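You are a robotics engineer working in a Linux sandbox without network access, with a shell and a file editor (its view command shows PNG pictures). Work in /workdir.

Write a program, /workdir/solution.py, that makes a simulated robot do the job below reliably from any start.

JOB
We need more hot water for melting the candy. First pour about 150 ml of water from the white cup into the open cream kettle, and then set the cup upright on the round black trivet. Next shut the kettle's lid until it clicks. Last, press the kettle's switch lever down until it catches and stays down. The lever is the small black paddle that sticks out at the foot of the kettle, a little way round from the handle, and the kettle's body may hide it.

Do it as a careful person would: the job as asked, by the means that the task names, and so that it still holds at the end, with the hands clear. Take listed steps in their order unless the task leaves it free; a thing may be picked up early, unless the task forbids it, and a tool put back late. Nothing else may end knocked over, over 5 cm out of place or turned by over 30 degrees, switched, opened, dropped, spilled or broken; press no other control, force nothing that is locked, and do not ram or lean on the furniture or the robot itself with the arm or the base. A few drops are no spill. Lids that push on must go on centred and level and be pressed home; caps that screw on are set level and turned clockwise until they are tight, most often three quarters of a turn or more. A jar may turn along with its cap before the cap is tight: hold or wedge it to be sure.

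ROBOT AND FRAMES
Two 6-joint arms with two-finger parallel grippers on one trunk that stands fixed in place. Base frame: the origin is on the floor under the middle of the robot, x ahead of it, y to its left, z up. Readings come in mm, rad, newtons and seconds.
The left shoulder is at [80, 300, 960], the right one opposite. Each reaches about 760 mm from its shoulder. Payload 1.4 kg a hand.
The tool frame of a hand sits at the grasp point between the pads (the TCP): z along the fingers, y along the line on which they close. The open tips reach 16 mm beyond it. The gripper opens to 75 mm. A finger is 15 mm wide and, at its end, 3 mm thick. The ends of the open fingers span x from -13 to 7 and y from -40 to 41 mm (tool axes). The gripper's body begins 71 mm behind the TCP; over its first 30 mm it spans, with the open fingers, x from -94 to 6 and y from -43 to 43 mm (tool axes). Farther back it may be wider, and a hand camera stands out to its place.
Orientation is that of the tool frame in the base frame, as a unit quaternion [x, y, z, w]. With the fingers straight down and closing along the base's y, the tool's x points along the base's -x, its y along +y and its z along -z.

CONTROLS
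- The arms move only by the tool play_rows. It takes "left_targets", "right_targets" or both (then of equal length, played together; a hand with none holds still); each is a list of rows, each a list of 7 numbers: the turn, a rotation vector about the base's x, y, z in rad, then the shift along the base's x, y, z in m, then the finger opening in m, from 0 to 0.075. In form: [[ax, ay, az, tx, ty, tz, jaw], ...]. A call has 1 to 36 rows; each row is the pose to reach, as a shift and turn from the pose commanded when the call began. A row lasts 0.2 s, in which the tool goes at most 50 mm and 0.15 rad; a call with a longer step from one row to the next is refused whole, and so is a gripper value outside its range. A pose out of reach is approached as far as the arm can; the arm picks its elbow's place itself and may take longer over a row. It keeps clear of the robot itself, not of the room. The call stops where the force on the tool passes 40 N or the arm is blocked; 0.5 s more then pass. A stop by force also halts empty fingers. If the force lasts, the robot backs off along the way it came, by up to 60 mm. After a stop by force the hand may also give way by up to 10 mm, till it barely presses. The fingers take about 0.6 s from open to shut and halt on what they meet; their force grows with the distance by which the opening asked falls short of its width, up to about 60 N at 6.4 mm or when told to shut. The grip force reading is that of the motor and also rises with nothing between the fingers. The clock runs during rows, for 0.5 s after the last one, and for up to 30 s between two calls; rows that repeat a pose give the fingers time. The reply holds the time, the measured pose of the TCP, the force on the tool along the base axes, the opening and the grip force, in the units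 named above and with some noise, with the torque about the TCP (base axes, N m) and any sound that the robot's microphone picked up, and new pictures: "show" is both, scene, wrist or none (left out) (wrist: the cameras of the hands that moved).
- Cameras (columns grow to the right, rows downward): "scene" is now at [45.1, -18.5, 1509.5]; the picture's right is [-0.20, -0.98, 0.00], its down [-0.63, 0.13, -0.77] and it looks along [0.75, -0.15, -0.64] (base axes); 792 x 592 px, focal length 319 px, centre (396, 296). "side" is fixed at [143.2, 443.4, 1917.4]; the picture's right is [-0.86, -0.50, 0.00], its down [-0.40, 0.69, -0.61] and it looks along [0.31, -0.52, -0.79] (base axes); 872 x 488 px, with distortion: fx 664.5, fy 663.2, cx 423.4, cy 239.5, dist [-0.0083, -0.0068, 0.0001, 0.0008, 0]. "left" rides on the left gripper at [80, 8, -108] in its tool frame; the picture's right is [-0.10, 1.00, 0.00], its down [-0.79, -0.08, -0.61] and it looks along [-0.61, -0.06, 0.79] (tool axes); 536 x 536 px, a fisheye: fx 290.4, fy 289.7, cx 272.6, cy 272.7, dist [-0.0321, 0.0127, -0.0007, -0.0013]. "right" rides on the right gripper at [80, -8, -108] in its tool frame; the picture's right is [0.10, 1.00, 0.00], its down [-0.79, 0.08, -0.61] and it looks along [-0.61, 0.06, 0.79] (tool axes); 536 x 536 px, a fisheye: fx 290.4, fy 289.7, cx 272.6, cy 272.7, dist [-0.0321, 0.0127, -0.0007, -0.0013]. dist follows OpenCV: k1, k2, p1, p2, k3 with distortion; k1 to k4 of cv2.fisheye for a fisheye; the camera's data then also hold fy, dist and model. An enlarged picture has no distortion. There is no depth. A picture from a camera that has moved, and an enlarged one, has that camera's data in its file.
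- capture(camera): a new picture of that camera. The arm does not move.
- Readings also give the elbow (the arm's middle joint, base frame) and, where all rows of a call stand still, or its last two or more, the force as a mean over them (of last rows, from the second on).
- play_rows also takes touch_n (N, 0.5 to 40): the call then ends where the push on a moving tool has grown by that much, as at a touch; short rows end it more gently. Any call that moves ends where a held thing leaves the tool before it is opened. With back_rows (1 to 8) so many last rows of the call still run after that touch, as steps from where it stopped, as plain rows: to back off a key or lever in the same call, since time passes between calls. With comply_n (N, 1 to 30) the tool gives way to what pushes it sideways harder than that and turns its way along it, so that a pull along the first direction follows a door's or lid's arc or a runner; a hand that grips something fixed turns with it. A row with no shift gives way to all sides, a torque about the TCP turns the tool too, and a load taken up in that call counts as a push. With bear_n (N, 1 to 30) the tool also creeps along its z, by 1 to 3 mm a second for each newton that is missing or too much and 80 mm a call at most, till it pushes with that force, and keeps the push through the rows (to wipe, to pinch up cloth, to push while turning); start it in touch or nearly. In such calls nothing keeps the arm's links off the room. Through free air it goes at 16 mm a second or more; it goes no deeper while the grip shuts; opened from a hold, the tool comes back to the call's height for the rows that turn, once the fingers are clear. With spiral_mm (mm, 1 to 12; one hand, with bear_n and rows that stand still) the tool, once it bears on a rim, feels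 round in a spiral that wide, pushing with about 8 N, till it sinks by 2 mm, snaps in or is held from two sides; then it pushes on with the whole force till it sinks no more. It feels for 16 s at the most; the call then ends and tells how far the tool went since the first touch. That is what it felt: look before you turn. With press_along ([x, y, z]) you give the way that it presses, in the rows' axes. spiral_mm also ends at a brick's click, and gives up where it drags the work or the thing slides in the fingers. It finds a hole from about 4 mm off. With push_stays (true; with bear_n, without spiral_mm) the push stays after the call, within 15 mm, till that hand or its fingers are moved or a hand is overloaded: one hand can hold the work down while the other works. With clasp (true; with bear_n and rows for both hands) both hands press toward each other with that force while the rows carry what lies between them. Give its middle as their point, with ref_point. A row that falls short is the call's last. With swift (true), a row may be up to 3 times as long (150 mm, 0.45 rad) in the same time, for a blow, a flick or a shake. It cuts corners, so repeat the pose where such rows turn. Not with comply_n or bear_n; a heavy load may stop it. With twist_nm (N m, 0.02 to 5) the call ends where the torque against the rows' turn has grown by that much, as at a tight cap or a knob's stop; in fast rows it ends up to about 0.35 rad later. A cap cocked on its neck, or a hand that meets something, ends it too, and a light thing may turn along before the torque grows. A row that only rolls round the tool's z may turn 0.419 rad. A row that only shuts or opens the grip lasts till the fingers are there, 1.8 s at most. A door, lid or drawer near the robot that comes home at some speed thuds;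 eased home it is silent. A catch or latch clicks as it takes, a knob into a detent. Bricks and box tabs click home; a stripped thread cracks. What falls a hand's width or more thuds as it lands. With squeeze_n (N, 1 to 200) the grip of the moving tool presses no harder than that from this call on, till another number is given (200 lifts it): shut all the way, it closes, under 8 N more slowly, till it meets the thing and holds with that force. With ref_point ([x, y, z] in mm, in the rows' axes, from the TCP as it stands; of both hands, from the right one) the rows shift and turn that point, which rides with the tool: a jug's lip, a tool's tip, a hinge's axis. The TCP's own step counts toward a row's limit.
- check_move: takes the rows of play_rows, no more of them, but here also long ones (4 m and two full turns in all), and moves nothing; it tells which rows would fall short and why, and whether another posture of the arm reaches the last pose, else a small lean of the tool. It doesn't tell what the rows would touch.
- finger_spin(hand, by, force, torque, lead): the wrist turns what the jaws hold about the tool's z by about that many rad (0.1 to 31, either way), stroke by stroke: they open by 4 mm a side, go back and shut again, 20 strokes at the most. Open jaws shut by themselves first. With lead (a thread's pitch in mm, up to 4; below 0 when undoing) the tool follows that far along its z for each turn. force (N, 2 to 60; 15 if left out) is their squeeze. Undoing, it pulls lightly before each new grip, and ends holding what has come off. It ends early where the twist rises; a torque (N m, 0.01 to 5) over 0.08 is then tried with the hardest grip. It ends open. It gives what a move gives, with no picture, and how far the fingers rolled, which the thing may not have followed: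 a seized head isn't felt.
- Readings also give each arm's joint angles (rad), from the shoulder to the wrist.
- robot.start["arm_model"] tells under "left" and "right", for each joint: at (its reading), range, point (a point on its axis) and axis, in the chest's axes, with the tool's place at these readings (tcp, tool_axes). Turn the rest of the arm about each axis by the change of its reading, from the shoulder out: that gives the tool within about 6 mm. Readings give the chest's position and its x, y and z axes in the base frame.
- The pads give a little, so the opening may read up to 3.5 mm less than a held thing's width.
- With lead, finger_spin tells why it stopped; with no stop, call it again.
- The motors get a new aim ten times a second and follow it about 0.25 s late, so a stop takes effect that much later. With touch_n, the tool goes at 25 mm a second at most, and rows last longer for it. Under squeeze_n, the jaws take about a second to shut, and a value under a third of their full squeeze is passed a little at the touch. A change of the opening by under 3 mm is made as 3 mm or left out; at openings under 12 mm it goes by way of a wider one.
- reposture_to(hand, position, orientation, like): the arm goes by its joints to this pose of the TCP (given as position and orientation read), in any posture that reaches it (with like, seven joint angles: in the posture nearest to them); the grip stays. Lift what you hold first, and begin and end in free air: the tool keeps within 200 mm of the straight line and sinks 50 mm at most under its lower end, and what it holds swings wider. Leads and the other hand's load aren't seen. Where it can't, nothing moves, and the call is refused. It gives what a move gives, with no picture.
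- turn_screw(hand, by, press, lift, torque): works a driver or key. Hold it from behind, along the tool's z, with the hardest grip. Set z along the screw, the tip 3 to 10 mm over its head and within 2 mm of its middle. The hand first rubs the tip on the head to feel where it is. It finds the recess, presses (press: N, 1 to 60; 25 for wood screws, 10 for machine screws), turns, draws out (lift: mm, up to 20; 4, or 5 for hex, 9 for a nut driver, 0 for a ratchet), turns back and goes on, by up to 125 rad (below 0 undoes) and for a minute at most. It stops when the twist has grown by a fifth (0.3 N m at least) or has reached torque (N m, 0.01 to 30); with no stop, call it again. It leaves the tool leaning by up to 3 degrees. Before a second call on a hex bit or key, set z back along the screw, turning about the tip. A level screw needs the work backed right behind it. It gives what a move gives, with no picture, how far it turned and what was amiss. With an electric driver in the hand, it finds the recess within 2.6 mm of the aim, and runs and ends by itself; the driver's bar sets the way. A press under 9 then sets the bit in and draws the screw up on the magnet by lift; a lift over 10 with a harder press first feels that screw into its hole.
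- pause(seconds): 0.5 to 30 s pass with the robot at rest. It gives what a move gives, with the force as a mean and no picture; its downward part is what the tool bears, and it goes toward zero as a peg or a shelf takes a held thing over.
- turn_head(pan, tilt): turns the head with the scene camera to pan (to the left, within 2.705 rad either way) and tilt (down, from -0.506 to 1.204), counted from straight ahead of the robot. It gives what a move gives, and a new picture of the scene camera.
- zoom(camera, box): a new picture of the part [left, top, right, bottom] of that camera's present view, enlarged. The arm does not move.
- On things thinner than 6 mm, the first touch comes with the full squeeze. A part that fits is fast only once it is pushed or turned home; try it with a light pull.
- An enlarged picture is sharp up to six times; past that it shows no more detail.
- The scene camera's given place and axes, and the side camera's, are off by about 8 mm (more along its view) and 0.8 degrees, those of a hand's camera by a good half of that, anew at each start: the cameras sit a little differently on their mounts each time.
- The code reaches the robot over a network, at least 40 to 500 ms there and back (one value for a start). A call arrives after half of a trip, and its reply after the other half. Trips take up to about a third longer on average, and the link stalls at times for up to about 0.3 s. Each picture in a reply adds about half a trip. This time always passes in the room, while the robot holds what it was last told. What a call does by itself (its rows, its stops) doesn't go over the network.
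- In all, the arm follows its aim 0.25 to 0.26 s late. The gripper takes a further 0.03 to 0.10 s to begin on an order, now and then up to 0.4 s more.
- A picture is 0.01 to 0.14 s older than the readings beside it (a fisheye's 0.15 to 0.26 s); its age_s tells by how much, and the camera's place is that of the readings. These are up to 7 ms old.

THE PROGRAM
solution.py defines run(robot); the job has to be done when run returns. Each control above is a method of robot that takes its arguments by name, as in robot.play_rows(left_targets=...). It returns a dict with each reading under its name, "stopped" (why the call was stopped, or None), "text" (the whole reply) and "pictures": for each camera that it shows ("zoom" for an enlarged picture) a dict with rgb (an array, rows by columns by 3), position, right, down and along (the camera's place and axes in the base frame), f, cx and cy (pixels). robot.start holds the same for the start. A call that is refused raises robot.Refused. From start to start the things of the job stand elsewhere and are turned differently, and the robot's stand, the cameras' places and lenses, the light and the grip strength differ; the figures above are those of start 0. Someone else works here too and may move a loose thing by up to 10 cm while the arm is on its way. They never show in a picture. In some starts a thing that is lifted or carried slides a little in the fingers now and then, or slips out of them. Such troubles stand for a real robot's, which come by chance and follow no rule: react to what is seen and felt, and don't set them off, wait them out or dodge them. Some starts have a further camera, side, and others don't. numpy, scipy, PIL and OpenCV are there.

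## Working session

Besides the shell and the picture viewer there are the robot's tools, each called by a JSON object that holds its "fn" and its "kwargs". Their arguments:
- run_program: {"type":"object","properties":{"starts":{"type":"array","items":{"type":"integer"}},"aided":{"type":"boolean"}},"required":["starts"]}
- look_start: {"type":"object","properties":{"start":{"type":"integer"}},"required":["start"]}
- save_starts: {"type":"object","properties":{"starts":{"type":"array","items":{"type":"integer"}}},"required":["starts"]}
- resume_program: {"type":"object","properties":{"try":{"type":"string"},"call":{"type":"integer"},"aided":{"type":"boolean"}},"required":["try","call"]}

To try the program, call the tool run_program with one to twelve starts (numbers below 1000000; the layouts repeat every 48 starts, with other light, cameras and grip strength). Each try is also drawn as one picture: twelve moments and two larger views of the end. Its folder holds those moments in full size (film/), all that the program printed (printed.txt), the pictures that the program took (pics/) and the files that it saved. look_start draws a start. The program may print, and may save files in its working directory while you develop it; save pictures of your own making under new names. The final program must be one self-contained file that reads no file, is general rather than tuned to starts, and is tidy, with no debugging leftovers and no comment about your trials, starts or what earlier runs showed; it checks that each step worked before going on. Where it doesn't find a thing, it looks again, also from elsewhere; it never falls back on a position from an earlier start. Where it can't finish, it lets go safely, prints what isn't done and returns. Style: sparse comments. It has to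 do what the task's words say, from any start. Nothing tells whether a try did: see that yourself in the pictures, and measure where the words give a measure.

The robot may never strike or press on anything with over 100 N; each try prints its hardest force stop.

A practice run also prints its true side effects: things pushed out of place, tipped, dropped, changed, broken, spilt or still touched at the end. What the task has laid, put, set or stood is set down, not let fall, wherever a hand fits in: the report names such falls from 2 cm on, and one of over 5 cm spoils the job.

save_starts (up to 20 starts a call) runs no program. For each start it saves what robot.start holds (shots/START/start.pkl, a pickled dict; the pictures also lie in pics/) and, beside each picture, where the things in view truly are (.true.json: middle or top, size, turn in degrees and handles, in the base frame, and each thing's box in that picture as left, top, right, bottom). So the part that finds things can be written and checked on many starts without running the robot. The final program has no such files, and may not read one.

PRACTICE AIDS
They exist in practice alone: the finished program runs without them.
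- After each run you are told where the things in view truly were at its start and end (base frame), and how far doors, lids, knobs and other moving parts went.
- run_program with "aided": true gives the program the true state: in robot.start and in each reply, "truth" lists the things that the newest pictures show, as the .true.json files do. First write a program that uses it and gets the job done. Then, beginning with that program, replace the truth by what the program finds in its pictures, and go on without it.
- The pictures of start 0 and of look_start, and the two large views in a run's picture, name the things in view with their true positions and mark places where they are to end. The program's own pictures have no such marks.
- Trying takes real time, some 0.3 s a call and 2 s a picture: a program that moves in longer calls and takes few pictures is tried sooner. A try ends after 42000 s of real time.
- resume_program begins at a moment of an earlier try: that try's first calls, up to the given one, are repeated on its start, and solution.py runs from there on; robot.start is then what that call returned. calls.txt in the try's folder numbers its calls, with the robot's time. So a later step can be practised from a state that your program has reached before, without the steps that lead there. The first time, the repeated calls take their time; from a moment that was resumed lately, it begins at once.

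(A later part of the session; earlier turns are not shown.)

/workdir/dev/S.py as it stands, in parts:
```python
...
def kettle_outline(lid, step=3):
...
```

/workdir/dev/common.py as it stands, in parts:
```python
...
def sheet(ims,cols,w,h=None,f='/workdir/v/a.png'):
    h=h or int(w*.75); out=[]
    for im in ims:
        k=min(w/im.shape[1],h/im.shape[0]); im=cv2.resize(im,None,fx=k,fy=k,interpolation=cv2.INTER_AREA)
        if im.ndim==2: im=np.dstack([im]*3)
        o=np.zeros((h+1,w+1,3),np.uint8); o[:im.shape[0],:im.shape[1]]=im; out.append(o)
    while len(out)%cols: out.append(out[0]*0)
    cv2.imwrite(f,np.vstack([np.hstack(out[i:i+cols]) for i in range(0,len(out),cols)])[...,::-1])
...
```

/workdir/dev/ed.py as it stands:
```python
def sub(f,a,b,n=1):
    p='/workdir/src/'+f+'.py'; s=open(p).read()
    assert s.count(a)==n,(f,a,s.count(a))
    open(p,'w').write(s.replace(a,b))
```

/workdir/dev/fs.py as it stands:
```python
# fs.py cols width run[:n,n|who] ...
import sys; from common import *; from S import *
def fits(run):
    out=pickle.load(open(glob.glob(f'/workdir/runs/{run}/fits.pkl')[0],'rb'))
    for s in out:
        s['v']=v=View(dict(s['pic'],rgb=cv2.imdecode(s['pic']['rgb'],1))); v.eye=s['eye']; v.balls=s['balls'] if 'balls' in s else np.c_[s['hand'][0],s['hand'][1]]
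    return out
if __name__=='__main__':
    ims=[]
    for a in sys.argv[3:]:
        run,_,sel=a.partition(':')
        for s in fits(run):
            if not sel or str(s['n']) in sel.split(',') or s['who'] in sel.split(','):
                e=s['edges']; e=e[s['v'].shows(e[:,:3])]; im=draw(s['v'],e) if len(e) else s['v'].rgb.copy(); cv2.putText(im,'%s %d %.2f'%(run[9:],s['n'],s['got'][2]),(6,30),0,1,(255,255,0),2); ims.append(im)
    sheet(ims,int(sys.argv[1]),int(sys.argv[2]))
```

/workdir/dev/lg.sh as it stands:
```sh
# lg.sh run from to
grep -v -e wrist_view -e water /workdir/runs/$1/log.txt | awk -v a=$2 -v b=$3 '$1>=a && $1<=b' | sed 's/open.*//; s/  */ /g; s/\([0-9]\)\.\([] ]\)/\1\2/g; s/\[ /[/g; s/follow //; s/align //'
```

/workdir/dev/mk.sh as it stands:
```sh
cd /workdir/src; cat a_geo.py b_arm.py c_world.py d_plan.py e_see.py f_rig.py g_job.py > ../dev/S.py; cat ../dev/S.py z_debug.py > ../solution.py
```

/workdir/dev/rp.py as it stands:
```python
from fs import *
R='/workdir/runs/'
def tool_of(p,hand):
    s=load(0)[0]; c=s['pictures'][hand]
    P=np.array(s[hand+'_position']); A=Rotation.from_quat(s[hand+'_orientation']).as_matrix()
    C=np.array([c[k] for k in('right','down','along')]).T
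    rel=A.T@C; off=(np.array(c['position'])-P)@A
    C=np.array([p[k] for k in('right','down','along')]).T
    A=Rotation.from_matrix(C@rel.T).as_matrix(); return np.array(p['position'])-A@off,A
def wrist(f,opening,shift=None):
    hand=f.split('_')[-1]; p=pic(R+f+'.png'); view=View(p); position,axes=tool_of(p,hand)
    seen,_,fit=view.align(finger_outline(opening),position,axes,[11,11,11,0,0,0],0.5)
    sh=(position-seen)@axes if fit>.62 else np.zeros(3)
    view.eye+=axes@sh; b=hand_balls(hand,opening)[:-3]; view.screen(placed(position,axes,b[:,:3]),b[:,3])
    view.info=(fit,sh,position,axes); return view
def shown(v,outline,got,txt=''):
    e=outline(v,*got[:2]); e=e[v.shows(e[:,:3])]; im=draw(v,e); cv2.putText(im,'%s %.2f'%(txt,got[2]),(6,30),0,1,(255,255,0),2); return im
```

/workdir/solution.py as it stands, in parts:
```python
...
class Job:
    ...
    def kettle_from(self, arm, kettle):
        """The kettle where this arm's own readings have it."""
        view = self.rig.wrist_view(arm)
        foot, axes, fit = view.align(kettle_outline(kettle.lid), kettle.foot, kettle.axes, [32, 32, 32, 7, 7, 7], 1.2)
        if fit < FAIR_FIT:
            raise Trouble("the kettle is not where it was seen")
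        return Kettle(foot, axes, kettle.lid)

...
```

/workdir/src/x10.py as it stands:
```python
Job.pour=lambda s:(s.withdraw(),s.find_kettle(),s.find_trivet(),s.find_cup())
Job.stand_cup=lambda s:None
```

{"fn": "run_program", "kwargs": {"starts": [42,90,138,186], "aided": true}}

```text
start 42: the program ran to its end; ended at 188 s after 73 calls; force stops 0; side effects: none; picture: runs/040_start42/film.png
truly, at the start (base frame, mm): white cup middle [560.0, 10.0, 958.0], turned 180.0 degrees; kettle middle [700.0, 230.0, 1024.0], turned 110.0 degrees; trivet middle [569.0, -230.0, 921.0], turned 83.0 degrees; kettle lid middle [692.0, 250.0, 1182.0], turned to 82.0 degrees (shut 0.0, open 82.0); kettle switch middle [783.0, 285.0, 948.0], turned to 0.0 degrees (shut 0.0, open 14.0); oven temperature dial middle [465.0, 503.0, 816.0], turned to -0.0 degrees (shut 0.0, open 260.0); hob four zone key middle [572.0, 543.0, 916.0], slid to -0.0 (shut 0.0, open 2.0); hob three zone key middle [572.0, 583.0, 916.0], slid to -0.0 (shut 0.0, open 2.0); kettle base middle [711.0, 200.0, 921.0], turned -71.0 degrees; hob two zone key middle [572.0, 623.0, 916.0], slid to -0.0 (shut 0.0, open 2.0); hob one zone key middle [572.0, 663.0, 916.0], slid to -0.0 (shut 0.0, open 2.0); kitchen unit cupboard door middle [527.0, 95.0, 515.0], turned to 0.0 degrees (shut 0.0, open 94.0)
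truly, at the end (base frame, mm): white cup middle [560.0, 10.0, 958.0], turned 180.0 degrees; kettle middle [706.0, 228.0, 1024.0], turned 105.0 degrees; trivet middle [569.0, -230.0, 921.0], turned 83.0 degrees; kettle lid middle [713.0, 200.0, 1125.0], turned to -0.0 degrees (shut 0.0, open 82.0); kettle switch middle [792.0, 275.0, 939.0], turned to 14.0 degrees (shut 0.0, open 14.0); oven temperature dial middle [465.0, 503.0, 816.0], turned to -0.0 degrees (shut 0.0, open 260.0); hob four zone key middle [572.0, 543.0, 916.0], slid to -0.0 (shut 0.0, open 2.0); hob three zone key middle [572.0, 583.0, 916.0], slid to -0.0 (shut 0.0, open 2.0); hob two zone key middle [572.0, 623.0, 916.0], slid to -0.0 (shut 0.0, open 2.0); hob one zone key middle [572.0, 663.0, 916.0], slid to -0.0 (shut 0.0, open 2.0); hob plus key middle [572.0, 723.0, 916.0], slid to -0.0 (shut 0.0, open 2.0)
truly, parts that move: kettle lid turns from 0 (shut) to 82 (open) degrees: 82 at the start, 0 to 82 on the way, -0 at the end; kettle switch turns from 0 (shut) to 14 (open) degrees: 0 at the start, 0 to 14 on the way, 14 at the end; oven temperature dial turns from 0 (shut) to 260 (open) degrees: -0 at the start, -0 to -0 on the way, -0 at the end; hob four zone key slides from 0 (shut) to 2 (open) mm: -0 at the start, -0 to -0 on the way, -0 at the end; hob three zone key slides from 0 (shut) to 2 (open) mm: -0 at the start, -0 to -0 on the way, -0 at the end; hob two zone key slides from 0 (shut) to 2 (open) mm: -0 at the start, -0 to -0 on the way, -0 at the end; hob one zone key slides from 0 (shut) to 2 (open) mm: -0 at the start, -0 to -0 on the way, -0 at the end; kitchen unit cupboard door turns from 0 (shut) to 94 (open) degrees: 0 at the start, 0 to 0 on the way, 0 at the end
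Setback: the lever did not catch
Done.
l:click18N low:kettle_from=0.67 err16@48 UNLIT low:kettle_from=0.60 l:click6N UNLIT t188

start 90: the program ran to its end; ended at 209 s after 81 calls; force stops 0; side effects: none; picture: runs/040_start90/film.png
truly, at the start (base frame, mm): white cup middle [560.0, 10.0, 958.0], turned 180.0 degrees; kettle middle [700.0, 230.0, 1024.0], turned 110.0 degrees; trivet middle [569.0, -230.0, 921.0], turned 83.0 degrees; kettle lid middle [692.0, 250.0, 1182.0], turned to 82.0 degrees (shut 0.0, open 82.0); kettle switch middle [783.0, 285.0, 948.0], turned to 0.0 degrees (shut 0.0, open 14.0); oven temperature dial middle [465.0, 503.0, 816.0], turned to -0.0 degrees (shut 0.0, open 260.0); hob four zone key middle [572.0, 543.0, 916.0], slid to -0.0 (shut 0.0, open 2.0); hob three zone key middle [572.0, 583.0, 916.0], slid to -0.0 (shut 0.0, open 2.0); kettle base middle [711.0, 200.0, 921.0], turned -71.0 degrees; hob two zone key middle [572.0, 623.0, 916.0], slid to -0.0 (shut 0.0, open 2.0); hob one zone key middle [572.0, 663.0, 916.0], slid to -0.0 (shut 0.0, open 2.0); kitchen unit cupboard door middle [527.0, 95.0, 515.0], turned to 0.0 degrees (shut 0.0, open 94.0)
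truly, at the end (base frame, mm): white cup middle [560.0, 10.0, 958.0], turned 180.0 degrees; kettle middle [708.0, 228.0, 1024.0], turned 103.0 degrees; trivet middle [569.0, -230.0, 921.0], turned 83.0 degrees; kettle lid middle [714.0, 200.0, 1125.0], turned to -0.0 degrees (shut 0.0, open 82.0); kettle switch middle [796.0, 272.0, 939.0], turned to 14.0 degrees (shut 0.0, open 14.0); oven temperature dial middle [465.0, 503.0, 816.0], turned to -0.0 degrees (shut 0.0, open 260.0); hob four zone key middle [572.0, 543.0, 916.0], slid to -0.0 (shut 0.0, open 2.0); hob three zone key middle [572.0, 583.0, 916.0], slid to -0.0 (shut 0.0, open 2.0); hob two zone key middle [572.0, 623.0, 916.0], slid to -0.0 (shut 0.0, open 2.0); hob one zone key middle [572.0, 663.0, 916.0], slid to -0.0 (shut 0.0, open 2.0); hob plus key middle [572.0, 723.0, 916.0], slid to -0.0 (shut 0.0, open 2.0)
truly, parts that move: kettle lid turns from 0 (shut) to 82 (open) degrees: 82 at the start, -0 to 82 on the way, -0 at the end; kettle switch turns from 0 (shut) to 14 (open) degrees: 0 at the start, 0 to 14 on the way, 14 at the end; oven temperature dial turns from 0 (shut) to 260 (open) degrees: -0 at the start, -0 to -0 on the way, -0 at the end; hob four zone key slides from 0 (shut) to 2 (open) mm: -0 at the start, -0 to -0 on the way, -0 at the end; hob three zone key slides from 0 (shut) to 2 (open) mm: -0 at the start, -0 to -0 on the way, -0 at the end; hob two zone key slides from 0 (shut) to 2 (open) mm: -0 at the start, -0 to -0 on the way, -0 at the end; hob one zone key slides from 0 (shut) to 2 (open) mm: -0 at the start, -0 to -0 on the way, -0 at the end; kitchen unit cupboard door turns from 0 (shut) to 94 (open) degrees: 0 at the start, 0 to 0 on the way, 0 at the end
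Setback: the lever did not catch
Done.
err13@22 l:click18N err17@52 UNLIT low:kettle_from=0.66 l:click6N UNLIT t209

start 138: the program ran to its end; ended at 155 s after 56 calls; force stops 0; side effects: none; picture: runs/040_start138/film.png
truly, at the start (base frame, mm): white cup middle [560.0, 10.0, 958.0], turned 180.0 degrees; kettle middle [700.0, 230.0, 1024.0], turned 110.0 degrees; trivet middle [569.0, -230.0, 921.0], turned 83.0 degrees; kettle lid middle [692.0, 250.0, 1182.0], turned to 82.0 degrees (shut 0.0, open 82.0); kettle switch middle [783.0, 285.0, 948.0], turned to 0.0 degrees (shut 0.0, open 14.0); oven temperature dial middle [465.0, 503.0, 816.0], turned to -0.0 degrees (shut 0.0, open 260.0); hob four zone key middle [572.0, 543.0, 916.0], slid to -0.0 (shut 0.0, open 2.0); hob three zone key middle [572.0, 583.0, 916.0], slid to -0.0 (shut 0.0, open 2.0); kettle base middle [711.0, 200.0, 921.0], turned -71.0 degrees; hob two zone key middle [572.0, 623.0, 916.0], slid to -0.0 (shut 0.0, open 2.0); hob one zone key middle [572.0, 663.0, 916.0], slid to -0.0 (shut 0.0, open 2.0); kitchen unit cupboard door middle [527.0, 95.0, 515.0], turned to 0.0 degrees (shut 0.0, open 94.0)
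truly, at the end (base frame, mm): white cup middle [560.0, 10.0, 958.0], turned 180.0 degrees; kettle middle [703.0, 228.0, 1024.0], turned 107.0 degrees; trivet middle [569.0, -230.0, 921.0], turned 83.0 degrees; kettle lid middle [711.0, 202.0, 1125.0], turned to -0.0 degrees (shut 0.0, open 82.0); kettle switch middle [787.0, 279.0, 939.0], turned to 14.0 degrees (shut 0.0, open 14.0); oven temperature dial middle [465.0, 503.0, 816.0], turned to -0.0 degrees (shut 0.0, open 260.0); hob four zone key middle [572.0, 543.0, 916.0], slid to -0.0 (shut 0.0, open 2.0); hob three zone key middle [572.0, 583.0, 916.0], slid to -0.0 (shut 0.0, open 2.0); hob two zone key middle [572.0, 623.0, 916.0], slid to -0.0 (shut 0.0, open 2.0); hob one zone key middle [572.0, 663.0, 916.0], slid to -0.0 (shut 0.0, open 2.0); hob plus key middle [572.0, 723.0, 916.0], slid to -0.0 (shut 0.0, open 2.0)
truly, parts that move: kettle lid turns from 0 (shut) to 82 (open) degrees: 82 at the start, 0 to 82 on the way, -0 at the end; kettle switch turns from 0 (shut) to 14 (open) degrees: 0 at the start, 0 to 14 on the way, 14 at the end; oven temperature dial turns from 0 (shut) to 260 (open) degrees: -0 at the start, -0 to -0 on the way, -0 at the end; hob four zone key slides from 0 (shut) to 2 (open) mm: -0 at the start, -0 to -0 on the way, -0 at the end; hob three zone key slides from 0 (shut) to 2 (open) mm: -0 at the start, -0 to -0 on the way, -0 at the end; hob two zone key slides from 0 (shut) to 2 (open) mm: -0 at the start, -0 to -0 on the way, -0 at the end; hob one zone key slides from 0 (shut) to 2 (open) mm: -0 at the start, -0 to -0 on the way, -0 at the end; kitchen unit cupboard door turns from 0 (shut) to 94 (open) degrees: 0 at the start, 0 to 0 on the way, 0 at the end
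Done.
l:click15N l:click6N UNLIT t155

start 186: the program ran to its end; ended at 144 s after 56 calls; force stops 0; side effects: none; picture: runs/040_start186/film.png
truly, at the start (base frame, mm): white cup middle [560.0, 10.0, 958.0], turned 180.0 degrees; kettle middle [700.0, 230.0, 1024.0], turned 110.0 degrees; trivet middle [569.0, -230.0, 921.0], turned 83.0 degrees; kettle lid middle [692.0, 250.0, 1182.0], turned to 82.0 degrees (shut 0.0, open 82.0); kettle switch middle [783.0, 285.0, 948.0], turned to 0.0 degrees (shut 0.0, open 14.0); oven temperature dial middle [465.0, 503.0, 816.0], turned to 0.0 degrees (shut 0.0, open 260.0); hob four zone key middle [572.0, 543.0, 916.0], slid to -0.0 (shut 0.0, open 2.0); kettle base middle [711.0, 200.0, 921.0], turned -71.0 degrees; hob three zone key middle [572.0, 583.0, 916.0], slid to -0.0 (shut 0.0, open 2.0); hob two zone key middle [572.0, 623.0, 916.0], slid to -0.0 (shut 0.0, open 2.0); hob one zone key middle [572.0, 663.0, 916.0], slid to -0.0 (shut 0.0, open 2.0); kitchen unit cupboard door middle [527.0, 95.0, 515.0], turned to 0.0 degrees (shut 0.0, open 94.0)
truly, at the end (base frame, mm): white cup middle [560.0, 10.0, 958.0], turned 180.0 degrees; kettle middle [702.0, 229.0, 1024.0], turned 108.0 degrees; trivet middle [569.0, -230.0, 921.0], turned 83.0 degrees; kettle lid middle [710.0, 202.0, 1125.0], turned to -0.0 degrees (shut 0.0, open 82.0); kettle switch middle [785.0, 281.0, 939.0], turned to 14.0 degrees (shut 0.0, open 14.0); oven temperature dial middle [465.0, 503.0, 816.0], turned to 0.0 degrees (shut 0.0, open 260.0); hob four zone key middle [572.0, 543.0, 916.0], slid to -0.0 (shut 0.0, open 2.0); hob three zone key middle [572.0, 583.0, 916.0], slid to -0.0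 (shut 0.0, open 2.0); hob two zone key middle [572.0, 623.0, 916.0], slid to -0.0 (shut 0.0, open 2.0); hob one zone key middle [572.0, 663.0, 916.0], slid to -0.0 (shut 0.0, open 2.0); hob plus key middle [572.0, 723.0, 916.0], slid to -0.0 (shut 0.0, open 2.0)
truly, parts that move: kettle lid turns from 0 (shut) to 82 (open) degrees: 82 at the start, 0 to 82 on the way, -0 at the end; kettle switch turns from 0 (shut) to 14 (open) degrees: 0 at the start, 0 to 14 on the way, 14 at the end; oven temperature dial turns from 0 (shut) to 260 (open) degrees: 0 at the start, 0 to 0 on the way, 0 at the end; hob four zone key slides from 0 (shut) to 2 (open) mm: -0 at the start, -0 to -0 on the way, -0 at the end; hob three zone key slides from 0 (shut) to 2 (open) mm: -0 at the start, -0 to -0 on the way, -0 at the end; hob two zone key slides from 0 (shut) to 2 (open) mm: -0 at the start, -0 to -0 on the way, -0 at the end; hob one zone key slides from 0 (shut) to 2 (open) mm: -0 at the start, -0 to -0 on the way, -0 at the end; kitchen unit cupboard door turns from 0 (shut) to 94 (open) degrees: 0 at the start, 0 to 0 on the way, 0 at the end
Done.
l:click15N low:kettle_from=0.68 l:click3N UNLIT t144
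```

```bash
cd /workdir/dev && sh lg.sh 040_start42 37 53; echo; sh lg.sh 040_start186 37 54; python3 - <<'E'
from rp import *
ims=[]
for r in('040_start42','040_start186'):
    ims+=[shown(s['v'],kettle_outline(0.),s['got'],str(s['n'])) for s in fits(r) if s['who']=='kettle_from'][3:6]
sheet(ims,3,430,430)
E
```

```text
 37 kettle_from 0.90 [710 197 912] d [-8 7 2] tilt 0.0>1.9 yaw 109 
 37 press plan left 125 [-31 -5 -81]
 38 left creep [724 357 1055] err [-0 -0 5] F [0 0 0] [-5 -2 1] o 74.9
 39 left creep [734 344 1046] err [0 0 2] F [0 0 0] [-9 -2 0] o 74.9
 40 left creep [743 331 1044] err [0 1 6] F [0 0 0] [-4 -1 1] o 74.9
 41 kettle_from 0.95 [714 196 911] d [4 -1 -1] tilt 1.9>2.3 yaw 109 
 41 press plan left 131 [-30 -5 -81]
 42 left creep [750 320 1042] err [-0 -1 2] F [0 0 0] [-2 0 2] o 74.9
 43 left creep [757 309 1039] err [-1 -1 4] F [0 0 0] [1 0 1] o 74.9
 44 left creep [765 299 1034] err [-0 1 4] F [0 0 0] [-10 -2 1] o 74.9
 45 left creep [771 287 1025] err [-1 -0 -1] F [0 0 0] [-10 -1 1] o 74.9
 46 kettle_from 0.67 [728 191 925] d [14 -5 14] tilt 2.3>2.6 yaw 107 
 47 left creep [776 285 1027] err [-2 5 0] F [0 0 0] [-2 2 0] o 74.9
 48 left creep [778 286 1028] err [-2 5 15] F [0 0 0] [-10 -0 2] o 74.9
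 49 left switch_on [777 282 1041] err [-1 2 4] F [0 0 0] [12 3 -1] o 74.9
 51 left withdraw [714 370 1049] err [-0 -0 -7] F [0 0 0] [15 6 -2] o 74.9
 52 left travel [253 480 1072] err [-0 -0 -1] F [0 0 0] [1 1 1] o 74.9
 53 find_kettle 0.87 [724 191 906] d [5 1 -4] tilt 0.0>0.0 yaw 106 
 53 press plan left 289 [-41 0 67]
 53 press plan left 249 [-39 2 66]
 53 press plan left 183 [-26 0 -69]
 53 press plan left 145 [-26 -2 -81]
 53 press plan right 5069 [14 0 107]
 53 press plan right 4786 [16 -2 107]
 53 press plan right 4889 [55 0 -106]
 53 press plan right 4656 [54 -2 -107]

 37 kettle_from 0.84 [711 198 909] d [1 5 -1] tilt 0.0>1.5 yaw 108 
 37 press plan left 134 [-32 -6 -76]
 38 left creep [713 364 1052] err [0 -0 3] F [0 0 0] [-8 -2 -0] o 75.1
 39 left creep [724 353 1039] err [1 -0 -4] F [0 0 0] [-9 -2 1] o 75.1
 40 left creep [733 341 1035] err [-1 -1 -2] F [0 0 0] [-0 0 2] o 75.1
 41 left creep [742 330 1033] err [-1 -0 2] F [0 0 0] [-12 -2 2] o 75.1
 42 kettle_from 0.93 [717 195 911] d [6 -3 3] tilt 1.5>2.7 yaw 109 
 42 press plan left 133 [-30 -7 -76]
 43 left creep [750 318 1032] err [0 -1 1] F [0 0 0] [-10 -2 1] o 75.1
 44 left creep [758 307 1025] err [1 -1 -4] F [0 0 0] [-7 -2 0] o 75.1
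 45 left creep [765 296 1024] err [0 0 -3] F [0 0 0] [3 1 1] o 75.1
 46 left creep [772 285 1023] err [0 0 -2] F [0 0 0] [-3 0 1] o 75.1
 47 kettle_from 0.68 [742 192 909] d [25 -3 -3] tilt 2.7>5.4 yaw 111 
 48 left creep [778 286 1020] err [-0 2 7] F [0 0 0] [-1 0 1] o 75.1
 49 left creep [779 285 1007] err [1 0 -2] F [0 0 0] [2 0 0] o 75.1
 50 !! None heard: click
 50 left creep [778 285 1006] err [-1 1 7] F [0 0 0] [-10 -2 3] o 75.1
 51 !! None heard: click
 51 left press [779 284 990] err [1 -0 -16] F [0 0 3] [10 3 1] o 74.5
 52 left press [780 284 992] err [1 -1 -14] F [0 0 1] [-3 -0 -2] o 74.8
 53 left switch_on [779 284 1014] err [1 -0 -9] F [0 0 0] [11 3 -3] o 75.1
```

View /workdir/v/a.png

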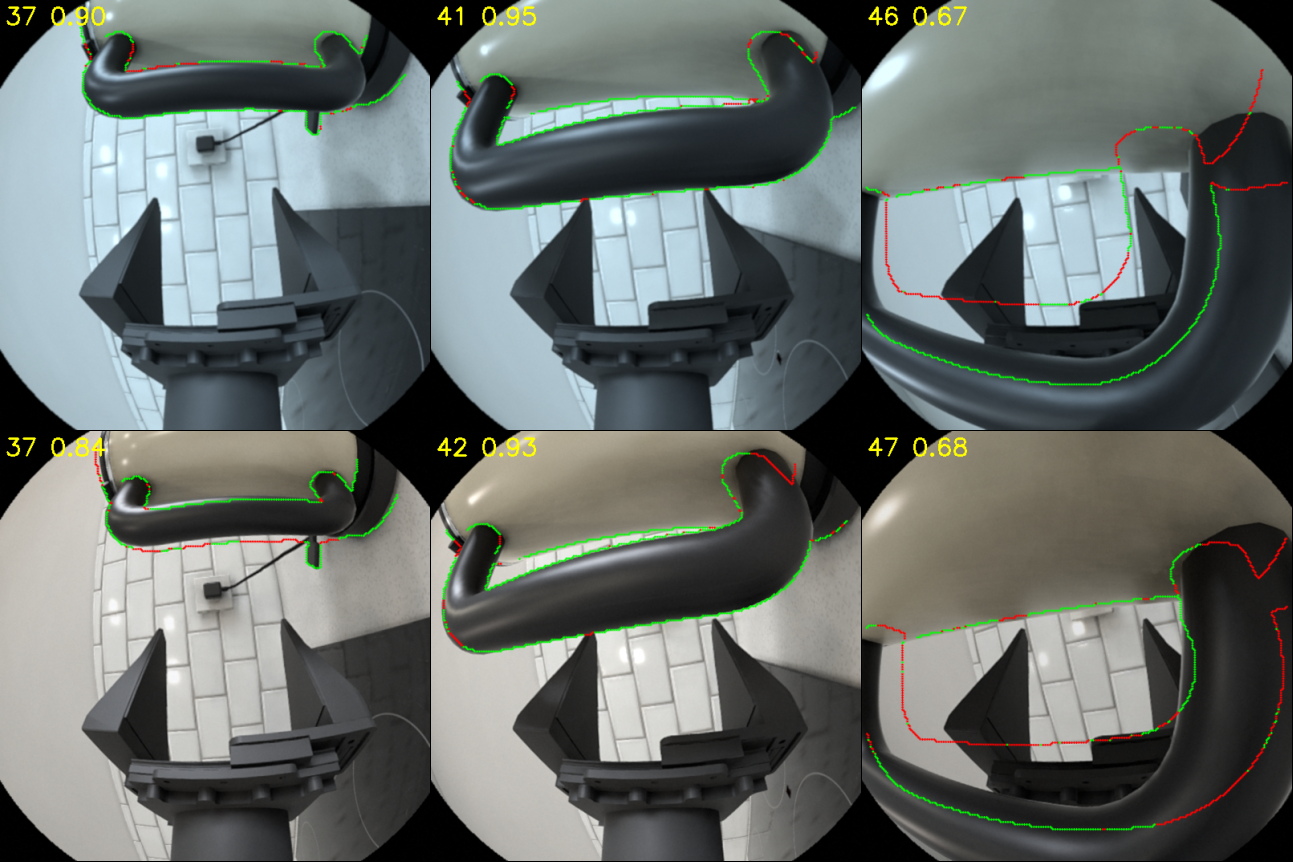

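```bash
cd /workdir/dev && python3 - <<'E'
from ed import sub
sub('g_job','''        plan.spot = spot(self.kettle_from(arm, kettle))
''','''        if not plan.cramped:  # else the camera is too near the handle to judge
            plan.spot = spot(self.kettle_from(arm, kettle))
''')
E
cd .. && sh dev/mk.sh && cat src/x10.py >> solution.py
```

```text
(no output)
```

{"fn": "run_program", "kwargs": {"starts": [42,90,234,282,330], "aided": true}}

```text
start 42: the program ran to its end; ended at 145 s after 57 calls; force stops 0; side effects: none; picture: runs/041_start42/film.png
truly, at the start (base frame, mm): white cup middle [560.0, 10.0, 958.0], turned 180.0 degrees; kettle middle [700.0, 230.0, 1024.0], turned 110.0 degrees; trivet middle [569.0, -230.0, 921.0], turned 83.0 degrees; kettle lid middle [692.0, 250.0, 1182.0], turned to 82.0 degrees (shut 0.0, open 82.0); kettle switch middle [783.0, 285.0, 948.0], turned to 0.0 degrees (shut 0.0, open 14.0); oven temperature dial middle [465.0, 503.0, 816.0], turned to -0.0 degrees (shut 0.0, open 260.0); hob four zone key middle [572.0, 543.0, 916.0], slid to -0.0 (shut 0.0, open 2.0); hob three zone key middle [572.0, 583.0, 916.0], slid to -0.0 (shut 0.0, open 2.0); kettle base middle [711.0, 200.0, 921.0], turned -71.0 degrees; hob two zone key middle [572.0, 623.0, 916.0], slid to -0.0 (shut 0.0, open 2.0); hob one zone key middle [572.0, 663.0, 916.0], slid to -0.0 (shut 0.0, open 2.0); kitchen unit cupboard door middle [527.0, 95.0, 515.0], turned to 0.0 degrees (shut 0.0, open 94.0)
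truly, at the end (base frame, mm): white cup middle [560.0, 10.0, 958.0], turned 180.0 degrees; kettle middle [700.0, 229.0, 1024.0], turned 110.0 degrees; trivet middle [569.0, -230.0, 921.0], turned 83.0 degrees; kettle lid middle [708.0, 202.0, 1125.0], turned to -0.0 degrees (shut 0.0, open 82.0); kettle switch middle [782.0, 283.0, 939.0], turned to 14.0 degrees (shut 0.0, open 14.0); oven temperature dial middle [465.0, 503.0, 816.0], turned to -0.0 degrees (shut 0.0, open 260.0); hob four zone key middle [572.0, 543.0, 916.0], slid to -0.0 (shut 0.0, open 2.0); hob three zone key middle [572.0, 583.0, 916.0], slid to -0.0 (shut 0.0, open 2.0); hob two zone key middle [572.0, 623.0, 916.0], slid to -0.0 (shut 0.0, open 2.0); hob one zone key middle [572.0, 663.0, 916.0], slid to -0.0 (shut 0.0, open 2.0); hob plus key middle [572.0, 723.0, 916.0], slid to -0.0 (shut 0.0, open 2.0)
truly, parts that move: kettle lid turns from 0 (shut) to 82 (open) degrees: 82 at the start, -0 to 82 on the way, -0 at the end; kettle switch turns from 0 (shut) to 14 (open) degrees: 0 at the start, 0 to 14 on the way, 14 at the end; oven temperature dial turns from 0 (shut) to 260 (open) degrees: -0 at the start, -0 to -0 on the way, -0 at the end; hob four zone key slides from 0 (shut) to 2 (open) mm: -0 at the start, -0 to -0 on the way, -0 at the end; hob three zone key slides from 0 (shut) to 2 (open) mm: -0 at the start, -0 to -0 on the way, -0 at the end; hob two zone key slides from 0 (shut) to 2 (open) mm: -0 at the start, -0 to -0 on the way, -0 at the end; hob one zone key slides from 0 (shut) to 2 (open) mm: -0 at the start, -0 to -0 on the way, -0 at the end; kitchen unit cupboard door turns from 0 (shut) to 94 (open) degrees: 0 at the start, 0 to 0 on the way, 0 at the end
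Done.
STOP@31 l:click21N l:click10N UNLIT t145

start 90: the program ran to its end; ended at 156 s after 62 calls; force stops 0; side effects: none; picture: runs/041_start90/film.png
truly, at the start (base frame, mm): white cup middle [560.0, 10.0, 958.0], turned 180.0 degrees; kettle middle [700.0, 230.0, 1024.0], turned 110.0 degrees; trivet middle [569.0, -230.0, 921.0], turned 83.0 degrees; kettle lid middle [692.0, 250.0, 1182.0], turned to 82.0 degrees (shut 0.0, open 82.0); kettle switch middle [783.0, 285.0, 948.0], turned to 0.0 degrees (shut 0.0, open 14.0); oven temperature dial middle [465.0, 503.0, 816.0], turned to -0.0 degrees (shut 0.0, open 260.0); hob four zone key middle [572.0, 543.0, 916.0], slid to -0.0 (shut 0.0, open 2.0); hob three zone key middle [572.0, 583.0, 916.0], slid to -0.0 (shut 0.0, open 2.0); kettle base middle [711.0, 200.0, 921.0], turned -71.0 degrees; hob two zone key middle [572.0, 623.0, 916.0], slid to -0.0 (shut 0.0, open 2.0); hob one zone key middle [572.0, 663.0, 916.0], slid to -0.0 (shut 0.0, open 2.0); kitchen unit cupboard door middle [527.0, 95.0, 515.0], turned to 0.0 degrees (shut 0.0, open 94.0)
truly, at the end (base frame, mm): white cup middle [560.0, 10.0, 958.0], turned 180.0 degrees; kettle middle [701.0, 229.0, 1024.0], turned 108.0 degrees; trivet middle [569.0, -230.0, 921.0], turned 83.0 degrees; kettle lid middle [710.0, 202.0, 1125.0], turned to -0.0 degrees (shut 0.0, open 82.0); kettle switch middle [784.0, 281.0, 939.0], turned to 14.0 degrees (shut 0.0, open 14.0); oven temperature dial middle [465.0, 503.0, 816.0], turned to -0.0 degrees (shut 0.0, open 260.0); hob four zone key middle [572.0, 543.0, 916.0], slid to -0.0 (shut 0.0, open 2.0); hob three zone key middle [572.0, 583.0, 916.0],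 slid to -0.0 (shut 0.0, open 2.0); hob two zone key middle [572.0, 623.0, 916.0], slid to -0.0 (shut 0.0, open 2.0); hob one zone key middle [572.0, 663.0, 916.0], slid to -0.0 (shut 0.0, open 2.0); hob plus key middle [572.0, 723.0, 916.0], slid to -0.0 (shut 0.0, open 2.0)
truly, parts that move: kettle lid turns from 0 (shut) to 82 (open) degrees: 82 at the start, -0 to 82 on the way, -0 at the end; kettle switch turns from 0 (shut) to 14 (open) degrees: 0 at the start, 0 to 14 on the way, 14 at the end; oven temperature dial turns from 0 (shut) to 260 (open) degrees: -0 at the start, -0 to -0 on the way, -0 at the end; hob four zone key slides from 0 (shut) to 2 (open) mm: -0 at the start, -0 to -0 on the way, -0 at the end; hob three zone key slides from 0 (shut) to 2 (open) mm: -0 at the start, -0 to -0 on the way, -0 at the end; hob two zone key slides from 0 (shut) to 2 (open) mm: -0 at the start, -0 to -0 on the way, -0 at the end; hob one zone key slides from 0 (shut) to 2 (open) mm: -0 at the start, -0 to -0 on the way, -0 at the end; kitchen unit cupboard door turns from 0 (shut) to 94 (open) degrees: 0 at the start, 0 to 0 on the way, 0 at the end
Done.
err16@22 err14@23 STOP@33 l:click21N err14@36 err13@49 l:click10N UNLIT t156

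start 234: the program ran to its end; ended at 161 s after 57 calls; force stops 0; side effects: none; picture: runs/041_start234/film.png
truly, at the start (base frame, mm): white cup middle [560.0, 10.0, 958.0], turned 180.0 degrees; kettle middle [700.0, 230.0, 1024.0], turned 110.0 degrees; trivet middle [569.0, -230.0, 921.0], turned 83.0 degrees; kettle lid middle [692.0, 250.0, 1182.0], turned to 82.0 degrees (shut 0.0, open 82.0); kettle switch middle [783.0, 285.0, 948.0], turned to 0.0 degrees (shut 0.0, open 14.0); oven temperature dial middle [465.0, 503.0, 816.0], turned to -0.0 degrees (shut 0.0, open 260.0); hob four zone key middle [572.0, 543.0, 916.0], slid to -0.0 (shut 0.0, open 2.0); kettle base middle [711.0, 200.0, 921.0], turned -71.0 degrees; hob three zone key middle [572.0, 583.0, 916.0], slid to -0.0 (shut 0.0, open 2.0); hob two zone key middle [572.0, 623.0, 916.0], slid to -0.0 (shut 0.0, open 2.0); hob one zone key middle [572.0, 663.0, 916.0], slid to -0.0 (shut 0.0, open 2.0); kitchen unit cupboard door middle [527.0, 95.0, 515.0], turned to 0.0 degrees (shut 0.0, open 94.0)
truly, at the end (base frame, mm): white cup middle [560.0, 10.0, 958.0], turned 180.0 degrees; kettle middle [700.0, 229.0, 1024.0], turned 110.0 degrees; trivet middle [569.0, -230.0, 921.0], turned 83.0 degrees; kettle lid middle [709.0, 203.0, 1125.0], turned to -0.0 degrees (shut 0.0, open 82.0); kettle switch middle [782.0, 283.0, 939.0], turned to 14.0 degrees (shut 0.0, open 14.0); oven temperature dial middle [465.0, 503.0, 816.0], turned to -0.0 degrees (shut 0.0, open 260.0); hob four zone key middle [572.0, 543.0, 916.0], slid to -0.0 (shut 0.0, open 2.0); hob three zone key middle [572.0, 583.0, 916.0], slid to -0.0 (shut 0.0, open 2.0); hob two zone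 key middle [572.0, 623.0, 916.0], slid to -0.0 (shut 0.0, open 2.0); hob one zone key middle [572.0, 663.0, 916.0], slid to -0.0 (shut 0.0, open 2.0); hob plus key middle [572.0, 723.0, 916.0], slid to -0.0 (shut 0.0, open 2.0)
truly, parts that move: kettle lid turns from 0 (shut) to 82 (open) degrees: 82 at the start, -0 to 82 on the way, -0 at the end; kettle switch turns from 0 (shut) to 14 (open) degrees: 0 at the start, 0 to 14 on the way, 14 at the end; oven temperature dial turns from 0 (shut) to 260 (open) degrees: -0 at the start, -0 to -0 on the way, -0 at the end; hob four zone key slides from 0 (shut) to 2 (open) mm: -0 at the start, -0 to -0 on the way, -0 at the end; hob three zone key slides from 0 (shut) to 2 (open) mm: -0 at the start, -0 to -0 on the way, -0 at the end; hob two zone key slides from 0 (shut) to 2 (open) mm: -0 at the start, -0 to -0 on the way, -0 at the end; hob one zone key slides from 0 (shut) to 2 (open) mm: -0 at the start, -0 to -0 on the way, -0 at the end; kitchen unit cupboard door turns from 0 (shut) to 94 (open) degrees: 0 at the start, 0 to 0 on the way, 0 at the end
Done.
STOP@32 l:click21N l:click6N UNLIT t160

start 282: the program ran to its end; ended at 145 s after 56 calls; force stops 0; side effects: none; picture: runs/041_start282/film.png
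truly, at the start (base frame, mm): white cup middle [560.0, 10.0, 958.0], turned 180.0 degrees; kettle middle [700.0, 230.0, 1024.0], turned 110.0 degrees; trivet middle [569.0, -230.0, 921.0], turned 83.0 degrees; kettle lid middle [692.0, 250.0, 1182.0], turned to 82.0 degrees (shut 0.0, open 82.0); kettle switch middle [783.0, 285.0, 948.0], turned to 0.0 degrees (shut 0.0, open 14.0); oven temperature dial middle [465.0, 503.0, 816.0], turned to -0.0 degrees (shut 0.0, open 260.0); hob four zone key middle [572.0, 543.0, 916.0], slid to -0.0 (shut 0.0, open 2.0); kettle base middle [711.0, 200.0, 921.0], turned -71.0 degrees; hob three zone key middle [572.0, 583.0, 916.0], slid to -0.0 (shut 0.0, open 2.0); hob two zone key middle [572.0, 623.0, 916.0], slid to -0.0 (shut 0.0, open 2.0); hob one zone key middle [572.0, 663.0, 916.0], slid to -0.0 (shut 0.0, open 2.0); kitchen unit cupboard door middle [527.0, 95.0, 515.0], turned to 0.0 degrees (shut 0.0, open 94.0)
truly, at the end (base frame, mm): white cup middle [560.0, 10.0, 958.0], turned 180.0 degrees; kettle middle [700.0, 230.0, 1024.0], turned 109.0 degrees; trivet middle [569.0, -230.0, 921.0], turned 83.0 degrees; kettle lid middle [709.0, 203.0, 1125.0], turned to -0.0 degrees (shut 0.0, open 82.0); kettle switch middle [783.0, 283.0, 939.0], turned to 14.0 degrees (shut 0.0, open 14.0); oven temperature dial middle [465.0, 503.0, 816.0], turned to -0.0 degrees (shut 0.0, open 260.0); hob four zone key middle [572.0, 543.0, 916.0], slid to -0.0 (shut 0.0, open 2.0); hob three zone key middle [572.0, 583.0, 916.0], slid to -0.0 (shut 0.0, open 2.0); hob two zone key middle [572.0, 623.0, 916.0], slid to -0.0 (shut 0.0, open 2.0); hob one zone key middle [572.0, 663.0, 916.0], slid to -0.0 (shut 0.0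, open 2.0); hob plus key middle [572.0, 723.0, 916.0], slid to -0.0 (shut 0.0, open 2.0)
truly, parts that move: kettle lid turns from 0 (shut) to 82 (open) degrees: 82 at the start, 0 to 82 on the way, -0 at the end; kettle switch turns from 0 (shut) to 14 (open) degrees: 0 at the start, 0 to 14 on the way, 14 at the end; oven temperature dial turns from 0 (shut) to 260 (open) degrees: -0 at the start, -0 to -0 on the way, -0 at the end; hob four zone key slides from 0 (shut) to 2 (open) mm: -0 at the start, -0 to -0 on the way, -0 at the end; hob three zone key slides from 0 (shut) to 2 (open) mm: -0 at the start, -0 to -0 on the way, -0 at the end; hob two zone key slides from 0 (shut) to 2 (open) mm: -0 at the start, -0 to -0 on the way, -0 at the end; hob one zone key slides from 0 (shut) to 2 (open) mm: -0 at the start, -0 to -0 on the way, -0 at the end; kitchen unit cupboard door turns from 0 (shut) to 94 (open) degrees: 0 at the start, 0 to 0 on the way, 0 at the end
Done.
l:click15N l:click6N UNLIT t145

start 330: the program ran to its end; ended at 145 s after 57 calls; force stops 0; side effects: none; picture: runs/041_start330/film.png
truly, at the start (base frame, mm): white cup middle [560.0, 10.0, 958.0], turned 180.0 degrees; kettle middle [700.0, 230.0, 1024.0], turned 110.0 degrees; trivet middle [569.0, -230.0, 921.0], turned 83.0 degrees; kettle lid middle [692.0, 250.0, 1182.0], turned to 82.0 degrees (shut 0.0, open 82.0); kettle switch middle [783.0, 285.0, 948.0], turned to 0.0 degrees (shut 0.0, open 14.0); oven temperature dial middle [465.0, 503.0, 816.0], turned to -0.0 degrees (shut 0.0, open 260.0); hob four zone key middle [572.0, 543.0, 916.0], slid to -0.0 (shut 0.0, open 2.0); hob three zone key middle [572.0, 583.0, 916.0], slid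 to -0.0 (shut 0.0, open 2.0); kettle base middle [711.0, 200.0, 921.0], turned -71.0 degrees; hob two zone key middle [572.0, 623.0, 916.0], slid to -0.0 (shut 0.0, open 2.0); hob one zone key middle [572.0, 663.0, 916.0], slid to -0.0 (shut 0.0, open 2.0); kitchen unit cupboard door middle [527.0, 95.0, 515.0], turned to 0.0 degrees (shut 0.0, open 94.0)
truly, at the end (base frame, mm): white cup middle [560.0, 10.0, 958.0], turned 180.0 degrees; kettle middle [700.0, 229.0, 1024.0], turned 109.0 degrees; trivet middle [569.0, -230.0, 921.0], turned 83.0 degrees; kettle lid middle [709.0, 203.0, 1125.0], turned to -0.0 degrees (shut 0.0, open 82.0); kettle switch middle [783.0, 283.0, 939.0], turned to 14.0 degrees (shut 0.0, open 14.0); oven temperature dial middle [465.0, 503.0, 816.0], turned to -0.0 degrees (shut 0.0, open 260.0); hob four zone key middle [572.0, 543.0, 916.0], slid to -0.0 (shut 0.0, open 2.0); hob three zone key middle [572.0, 583.0, 916.0], slid to -0.0 (shut 0.0, open 2.0); hob two zone key middle [572.0, 623.0, 916.0], slid to -0.0 (shut 0.0, open 2.0); hob one zone key middle [572.0, 663.0, 916.0], slid to -0.0 (shut 0.0, open 2.0); hob plus key middle [572.0, 723.0, 916.0], slid to -0.0 (shut 0.0, open 2.0)
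truly, parts that move: kettle lid turns from 0 (shut) to 82 (open) degrees: 82 at the start, -0 to 82 on the way, -0 at the end; kettle switch turns from 0 (shut) to 14 (open) degrees: 0 at the start, 0 to 14 on the way, 14 at the end; oven temperature dial turns from 0 (shut) to 260 (open) degrees: -0 at the start, -0 to -0 on the way, -0 at the end; hob four zone key slides from 0 (shut) to 2 (open) mm: -0 at the start, -0 to -0 on the way, -0 at the end; hob three zone key slides from 0 (shut) to 2 (open) mm: -0 at the start, -0 to -0 on the way, -0 at the end; hob two zone key slides from 0 (shut) to 2 (open) mm: -0 at the start, -0 to -0 on the way, -0 at the end; hob one zone key slides from 0 (shut) to 2 (open) mm: -0 at the start, -0 to -0 on the way, -0 at the end; kitchen unit cupboard door turns from 0 (shut) to 94 (open) degrees: 0 at the start, 0 to 0 on the way, 0 at the end
Done.
l:click18N l:click6N UNLIT t145
```

```bash
cd /workdir/dev && sh lg.sh 041_start90 14 37 | grep -v "plan right"; echo; sh lg.sh 041_start42 26 33;  echo; sh lg.sh 041_start234 28 33
```

```text
 14 left travel [254 480 1073] err [0 -0 0] F [0 0 0] [2 1 1] o 0.0
 15 find_kettle 0.89 [689 198 910] d [-2 0 0] tilt 0.0>0.0 yaw 108 
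 15 press plan left 79 [-8 14 -0]
 16 left travel [681 190 1241] err [1 -0 1] F [0 0 0] [-11 2 -10] o 59.6
 17 kettle_from 0.94 [707 203 914] d [17 5 4] tilt 0.0>2.6 yaw 108 
 17 press plan left 202 [-10 9 -0]
 18 left creep [691 188 1230] err [-1 -1 0] F [0 0 0] [-5 1 -3] o 59.6
 19 left creep [703 189 1219] err [0 1 2] F [0 0 0] [4 -2 3] o 59.6
 20 left creep [712 188 1211] err [-1 0 5] F [0 0 0] [-2 -0 1] o 59.6
 21 kettle_from 0.96 [715 199 913] d [8 -4 -1] tilt 2.6>0.6 yaw 110 
 21 press plan left 115 [-10 8 -0]
 22 left creep [720 187 1182] err [5 -1 -16] F [0 0 0] [6 -1 2] o 59.6
 23 left creep [722 186 1172] err [3 -2 -14] F [0 0 0] [-5 -0 -2] o 59.6
 24 left creep [723 187 1168] err [2 -0 -5] F [0 0 0] [12 -3 6] o 59.6
 25 kettle_from 0.85 [719 201 915] d [4 3 2] tilt 0.6>1.6 yaw 110 
 26 left shut_lid [718 188 1149] err [1 -0 0] F [0 0 0] [3 -1 1] o 59.6
 27 left shut_lid [718 188 1147] err [1 -0 -2] F [0 0 2] [5 -1 4] o 59.6
 29 left press [719 188 1145] err [0 -1 -4] F [0 0 8] [6 -2 10] o 21.8
 30 left press [718 188 1141] err [0 -0 -8] F [-1 0 12] [-4 -1 7] o 21.8
 31 left press [719 188 1139] err [0 -1 -10] F [-2 0 15] [-3 -0 10] o 21.8
 32 left press [719 188 1135] err [1 -1 -14] F [-2 0 18] [-3 -0 14] o 21.8
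 33 !! stopped in row 5 (left hand): the arm was blocked; the commanded pose is now the measured one heard: click
 33 left press [722 186 1146] err [3 -3 -3] F [-3 1 21] [-17 2 -4] o 21.8
 34 left press [718 188 1146] err [0 -1 -2] F [0 0 1] [2 -1 -2] o 21.8
 36 left withdraw [683 190 1227] err [3 -0 -14] F [0 0 0] [-0 2 -2] o 59.8
 37 left travel [253 479 1068] err [-1 -1 -5] F [0 0 0] [2 1 2] o 59.8

 27 left press [717 186 1144] err [1 -0 -4] F [0 0 8] [2 0 8] o 21.8
 28 left press [716 186 1141] err [0 -1 -7] F [-1 0 12] [-1 1 9] o 21.8
 29 left press [717 186 1139] err [1 -0 -10] F [-2 0 15] [4 -2 13] o 21.8
 30 left press [717 188 1134] err [1 2 -15] F [-2 0 18] [-4 -0 14] o 21.8
 31 !! stopped in row 5 (left hand): the arm was blocked; the commanded pose is now the measured one heard: click
 31 left press [721 187 1145] err [5 1 -3] F [-3 1 21] [-15 3 -2] o 21.8
 32 left press [717 188 1146] err [1 2 -2] F [0 0 1] [11 -2 3] o 21.8

 28 left press [720 186 1145] err [0 -0 -3] F [0 0 8] [9 -2 10] o 21.6
 29 left press [720 186 1141] err [0 1 -7] F [-1 0 12] [2 -2 10] o 21.6
 30 left press [720 185 1138] err [0 -1 -10] F [-2 0 15] [-0 0 13] o 21.6
 31 left press [720 186 1134] err [0 -0 -15] F [-2 0 18] [-2 -0 15] o 21.6
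 32 !! stopped in row 5 (left hand): the arm was blocked; the commanded pose is now the measured one heard: click
 32 left press [724 186 1146] err [4 -0 -3] F [-3 1 21] [-15 3 -2] o 21.6
 33 left press [721 187 1146] err [1 1 -2] F [0 0 1] [5 -1 1] o 21.6
```

```bash
cd /workdir && sh dev/mk.sh && awk 'length>120' dev/S.py; python3 -c "
import random
random.seed(5); L=list(range(48)); random.shuffle(L); print([l+48*random.randint(10,200) for l in L])"
```

```text
[5195, 4162, 729, 4936, 5594, 2528, 2299, 3717, 1294, 4549, 4196, 7917, 7718, 522, 7801, 8812, 9185, 4627, 1262, 4276, 4802, 4251, 6396, 9029, 4328, 2749, 6415, 6275, 9120, 2676, 1170, 3606, 744, 4895, 5454, 695, 7207, 5626, 4947, 5103, 7613, 577, 6033, 1049, 9212, 2710, 8128, 2919]
```

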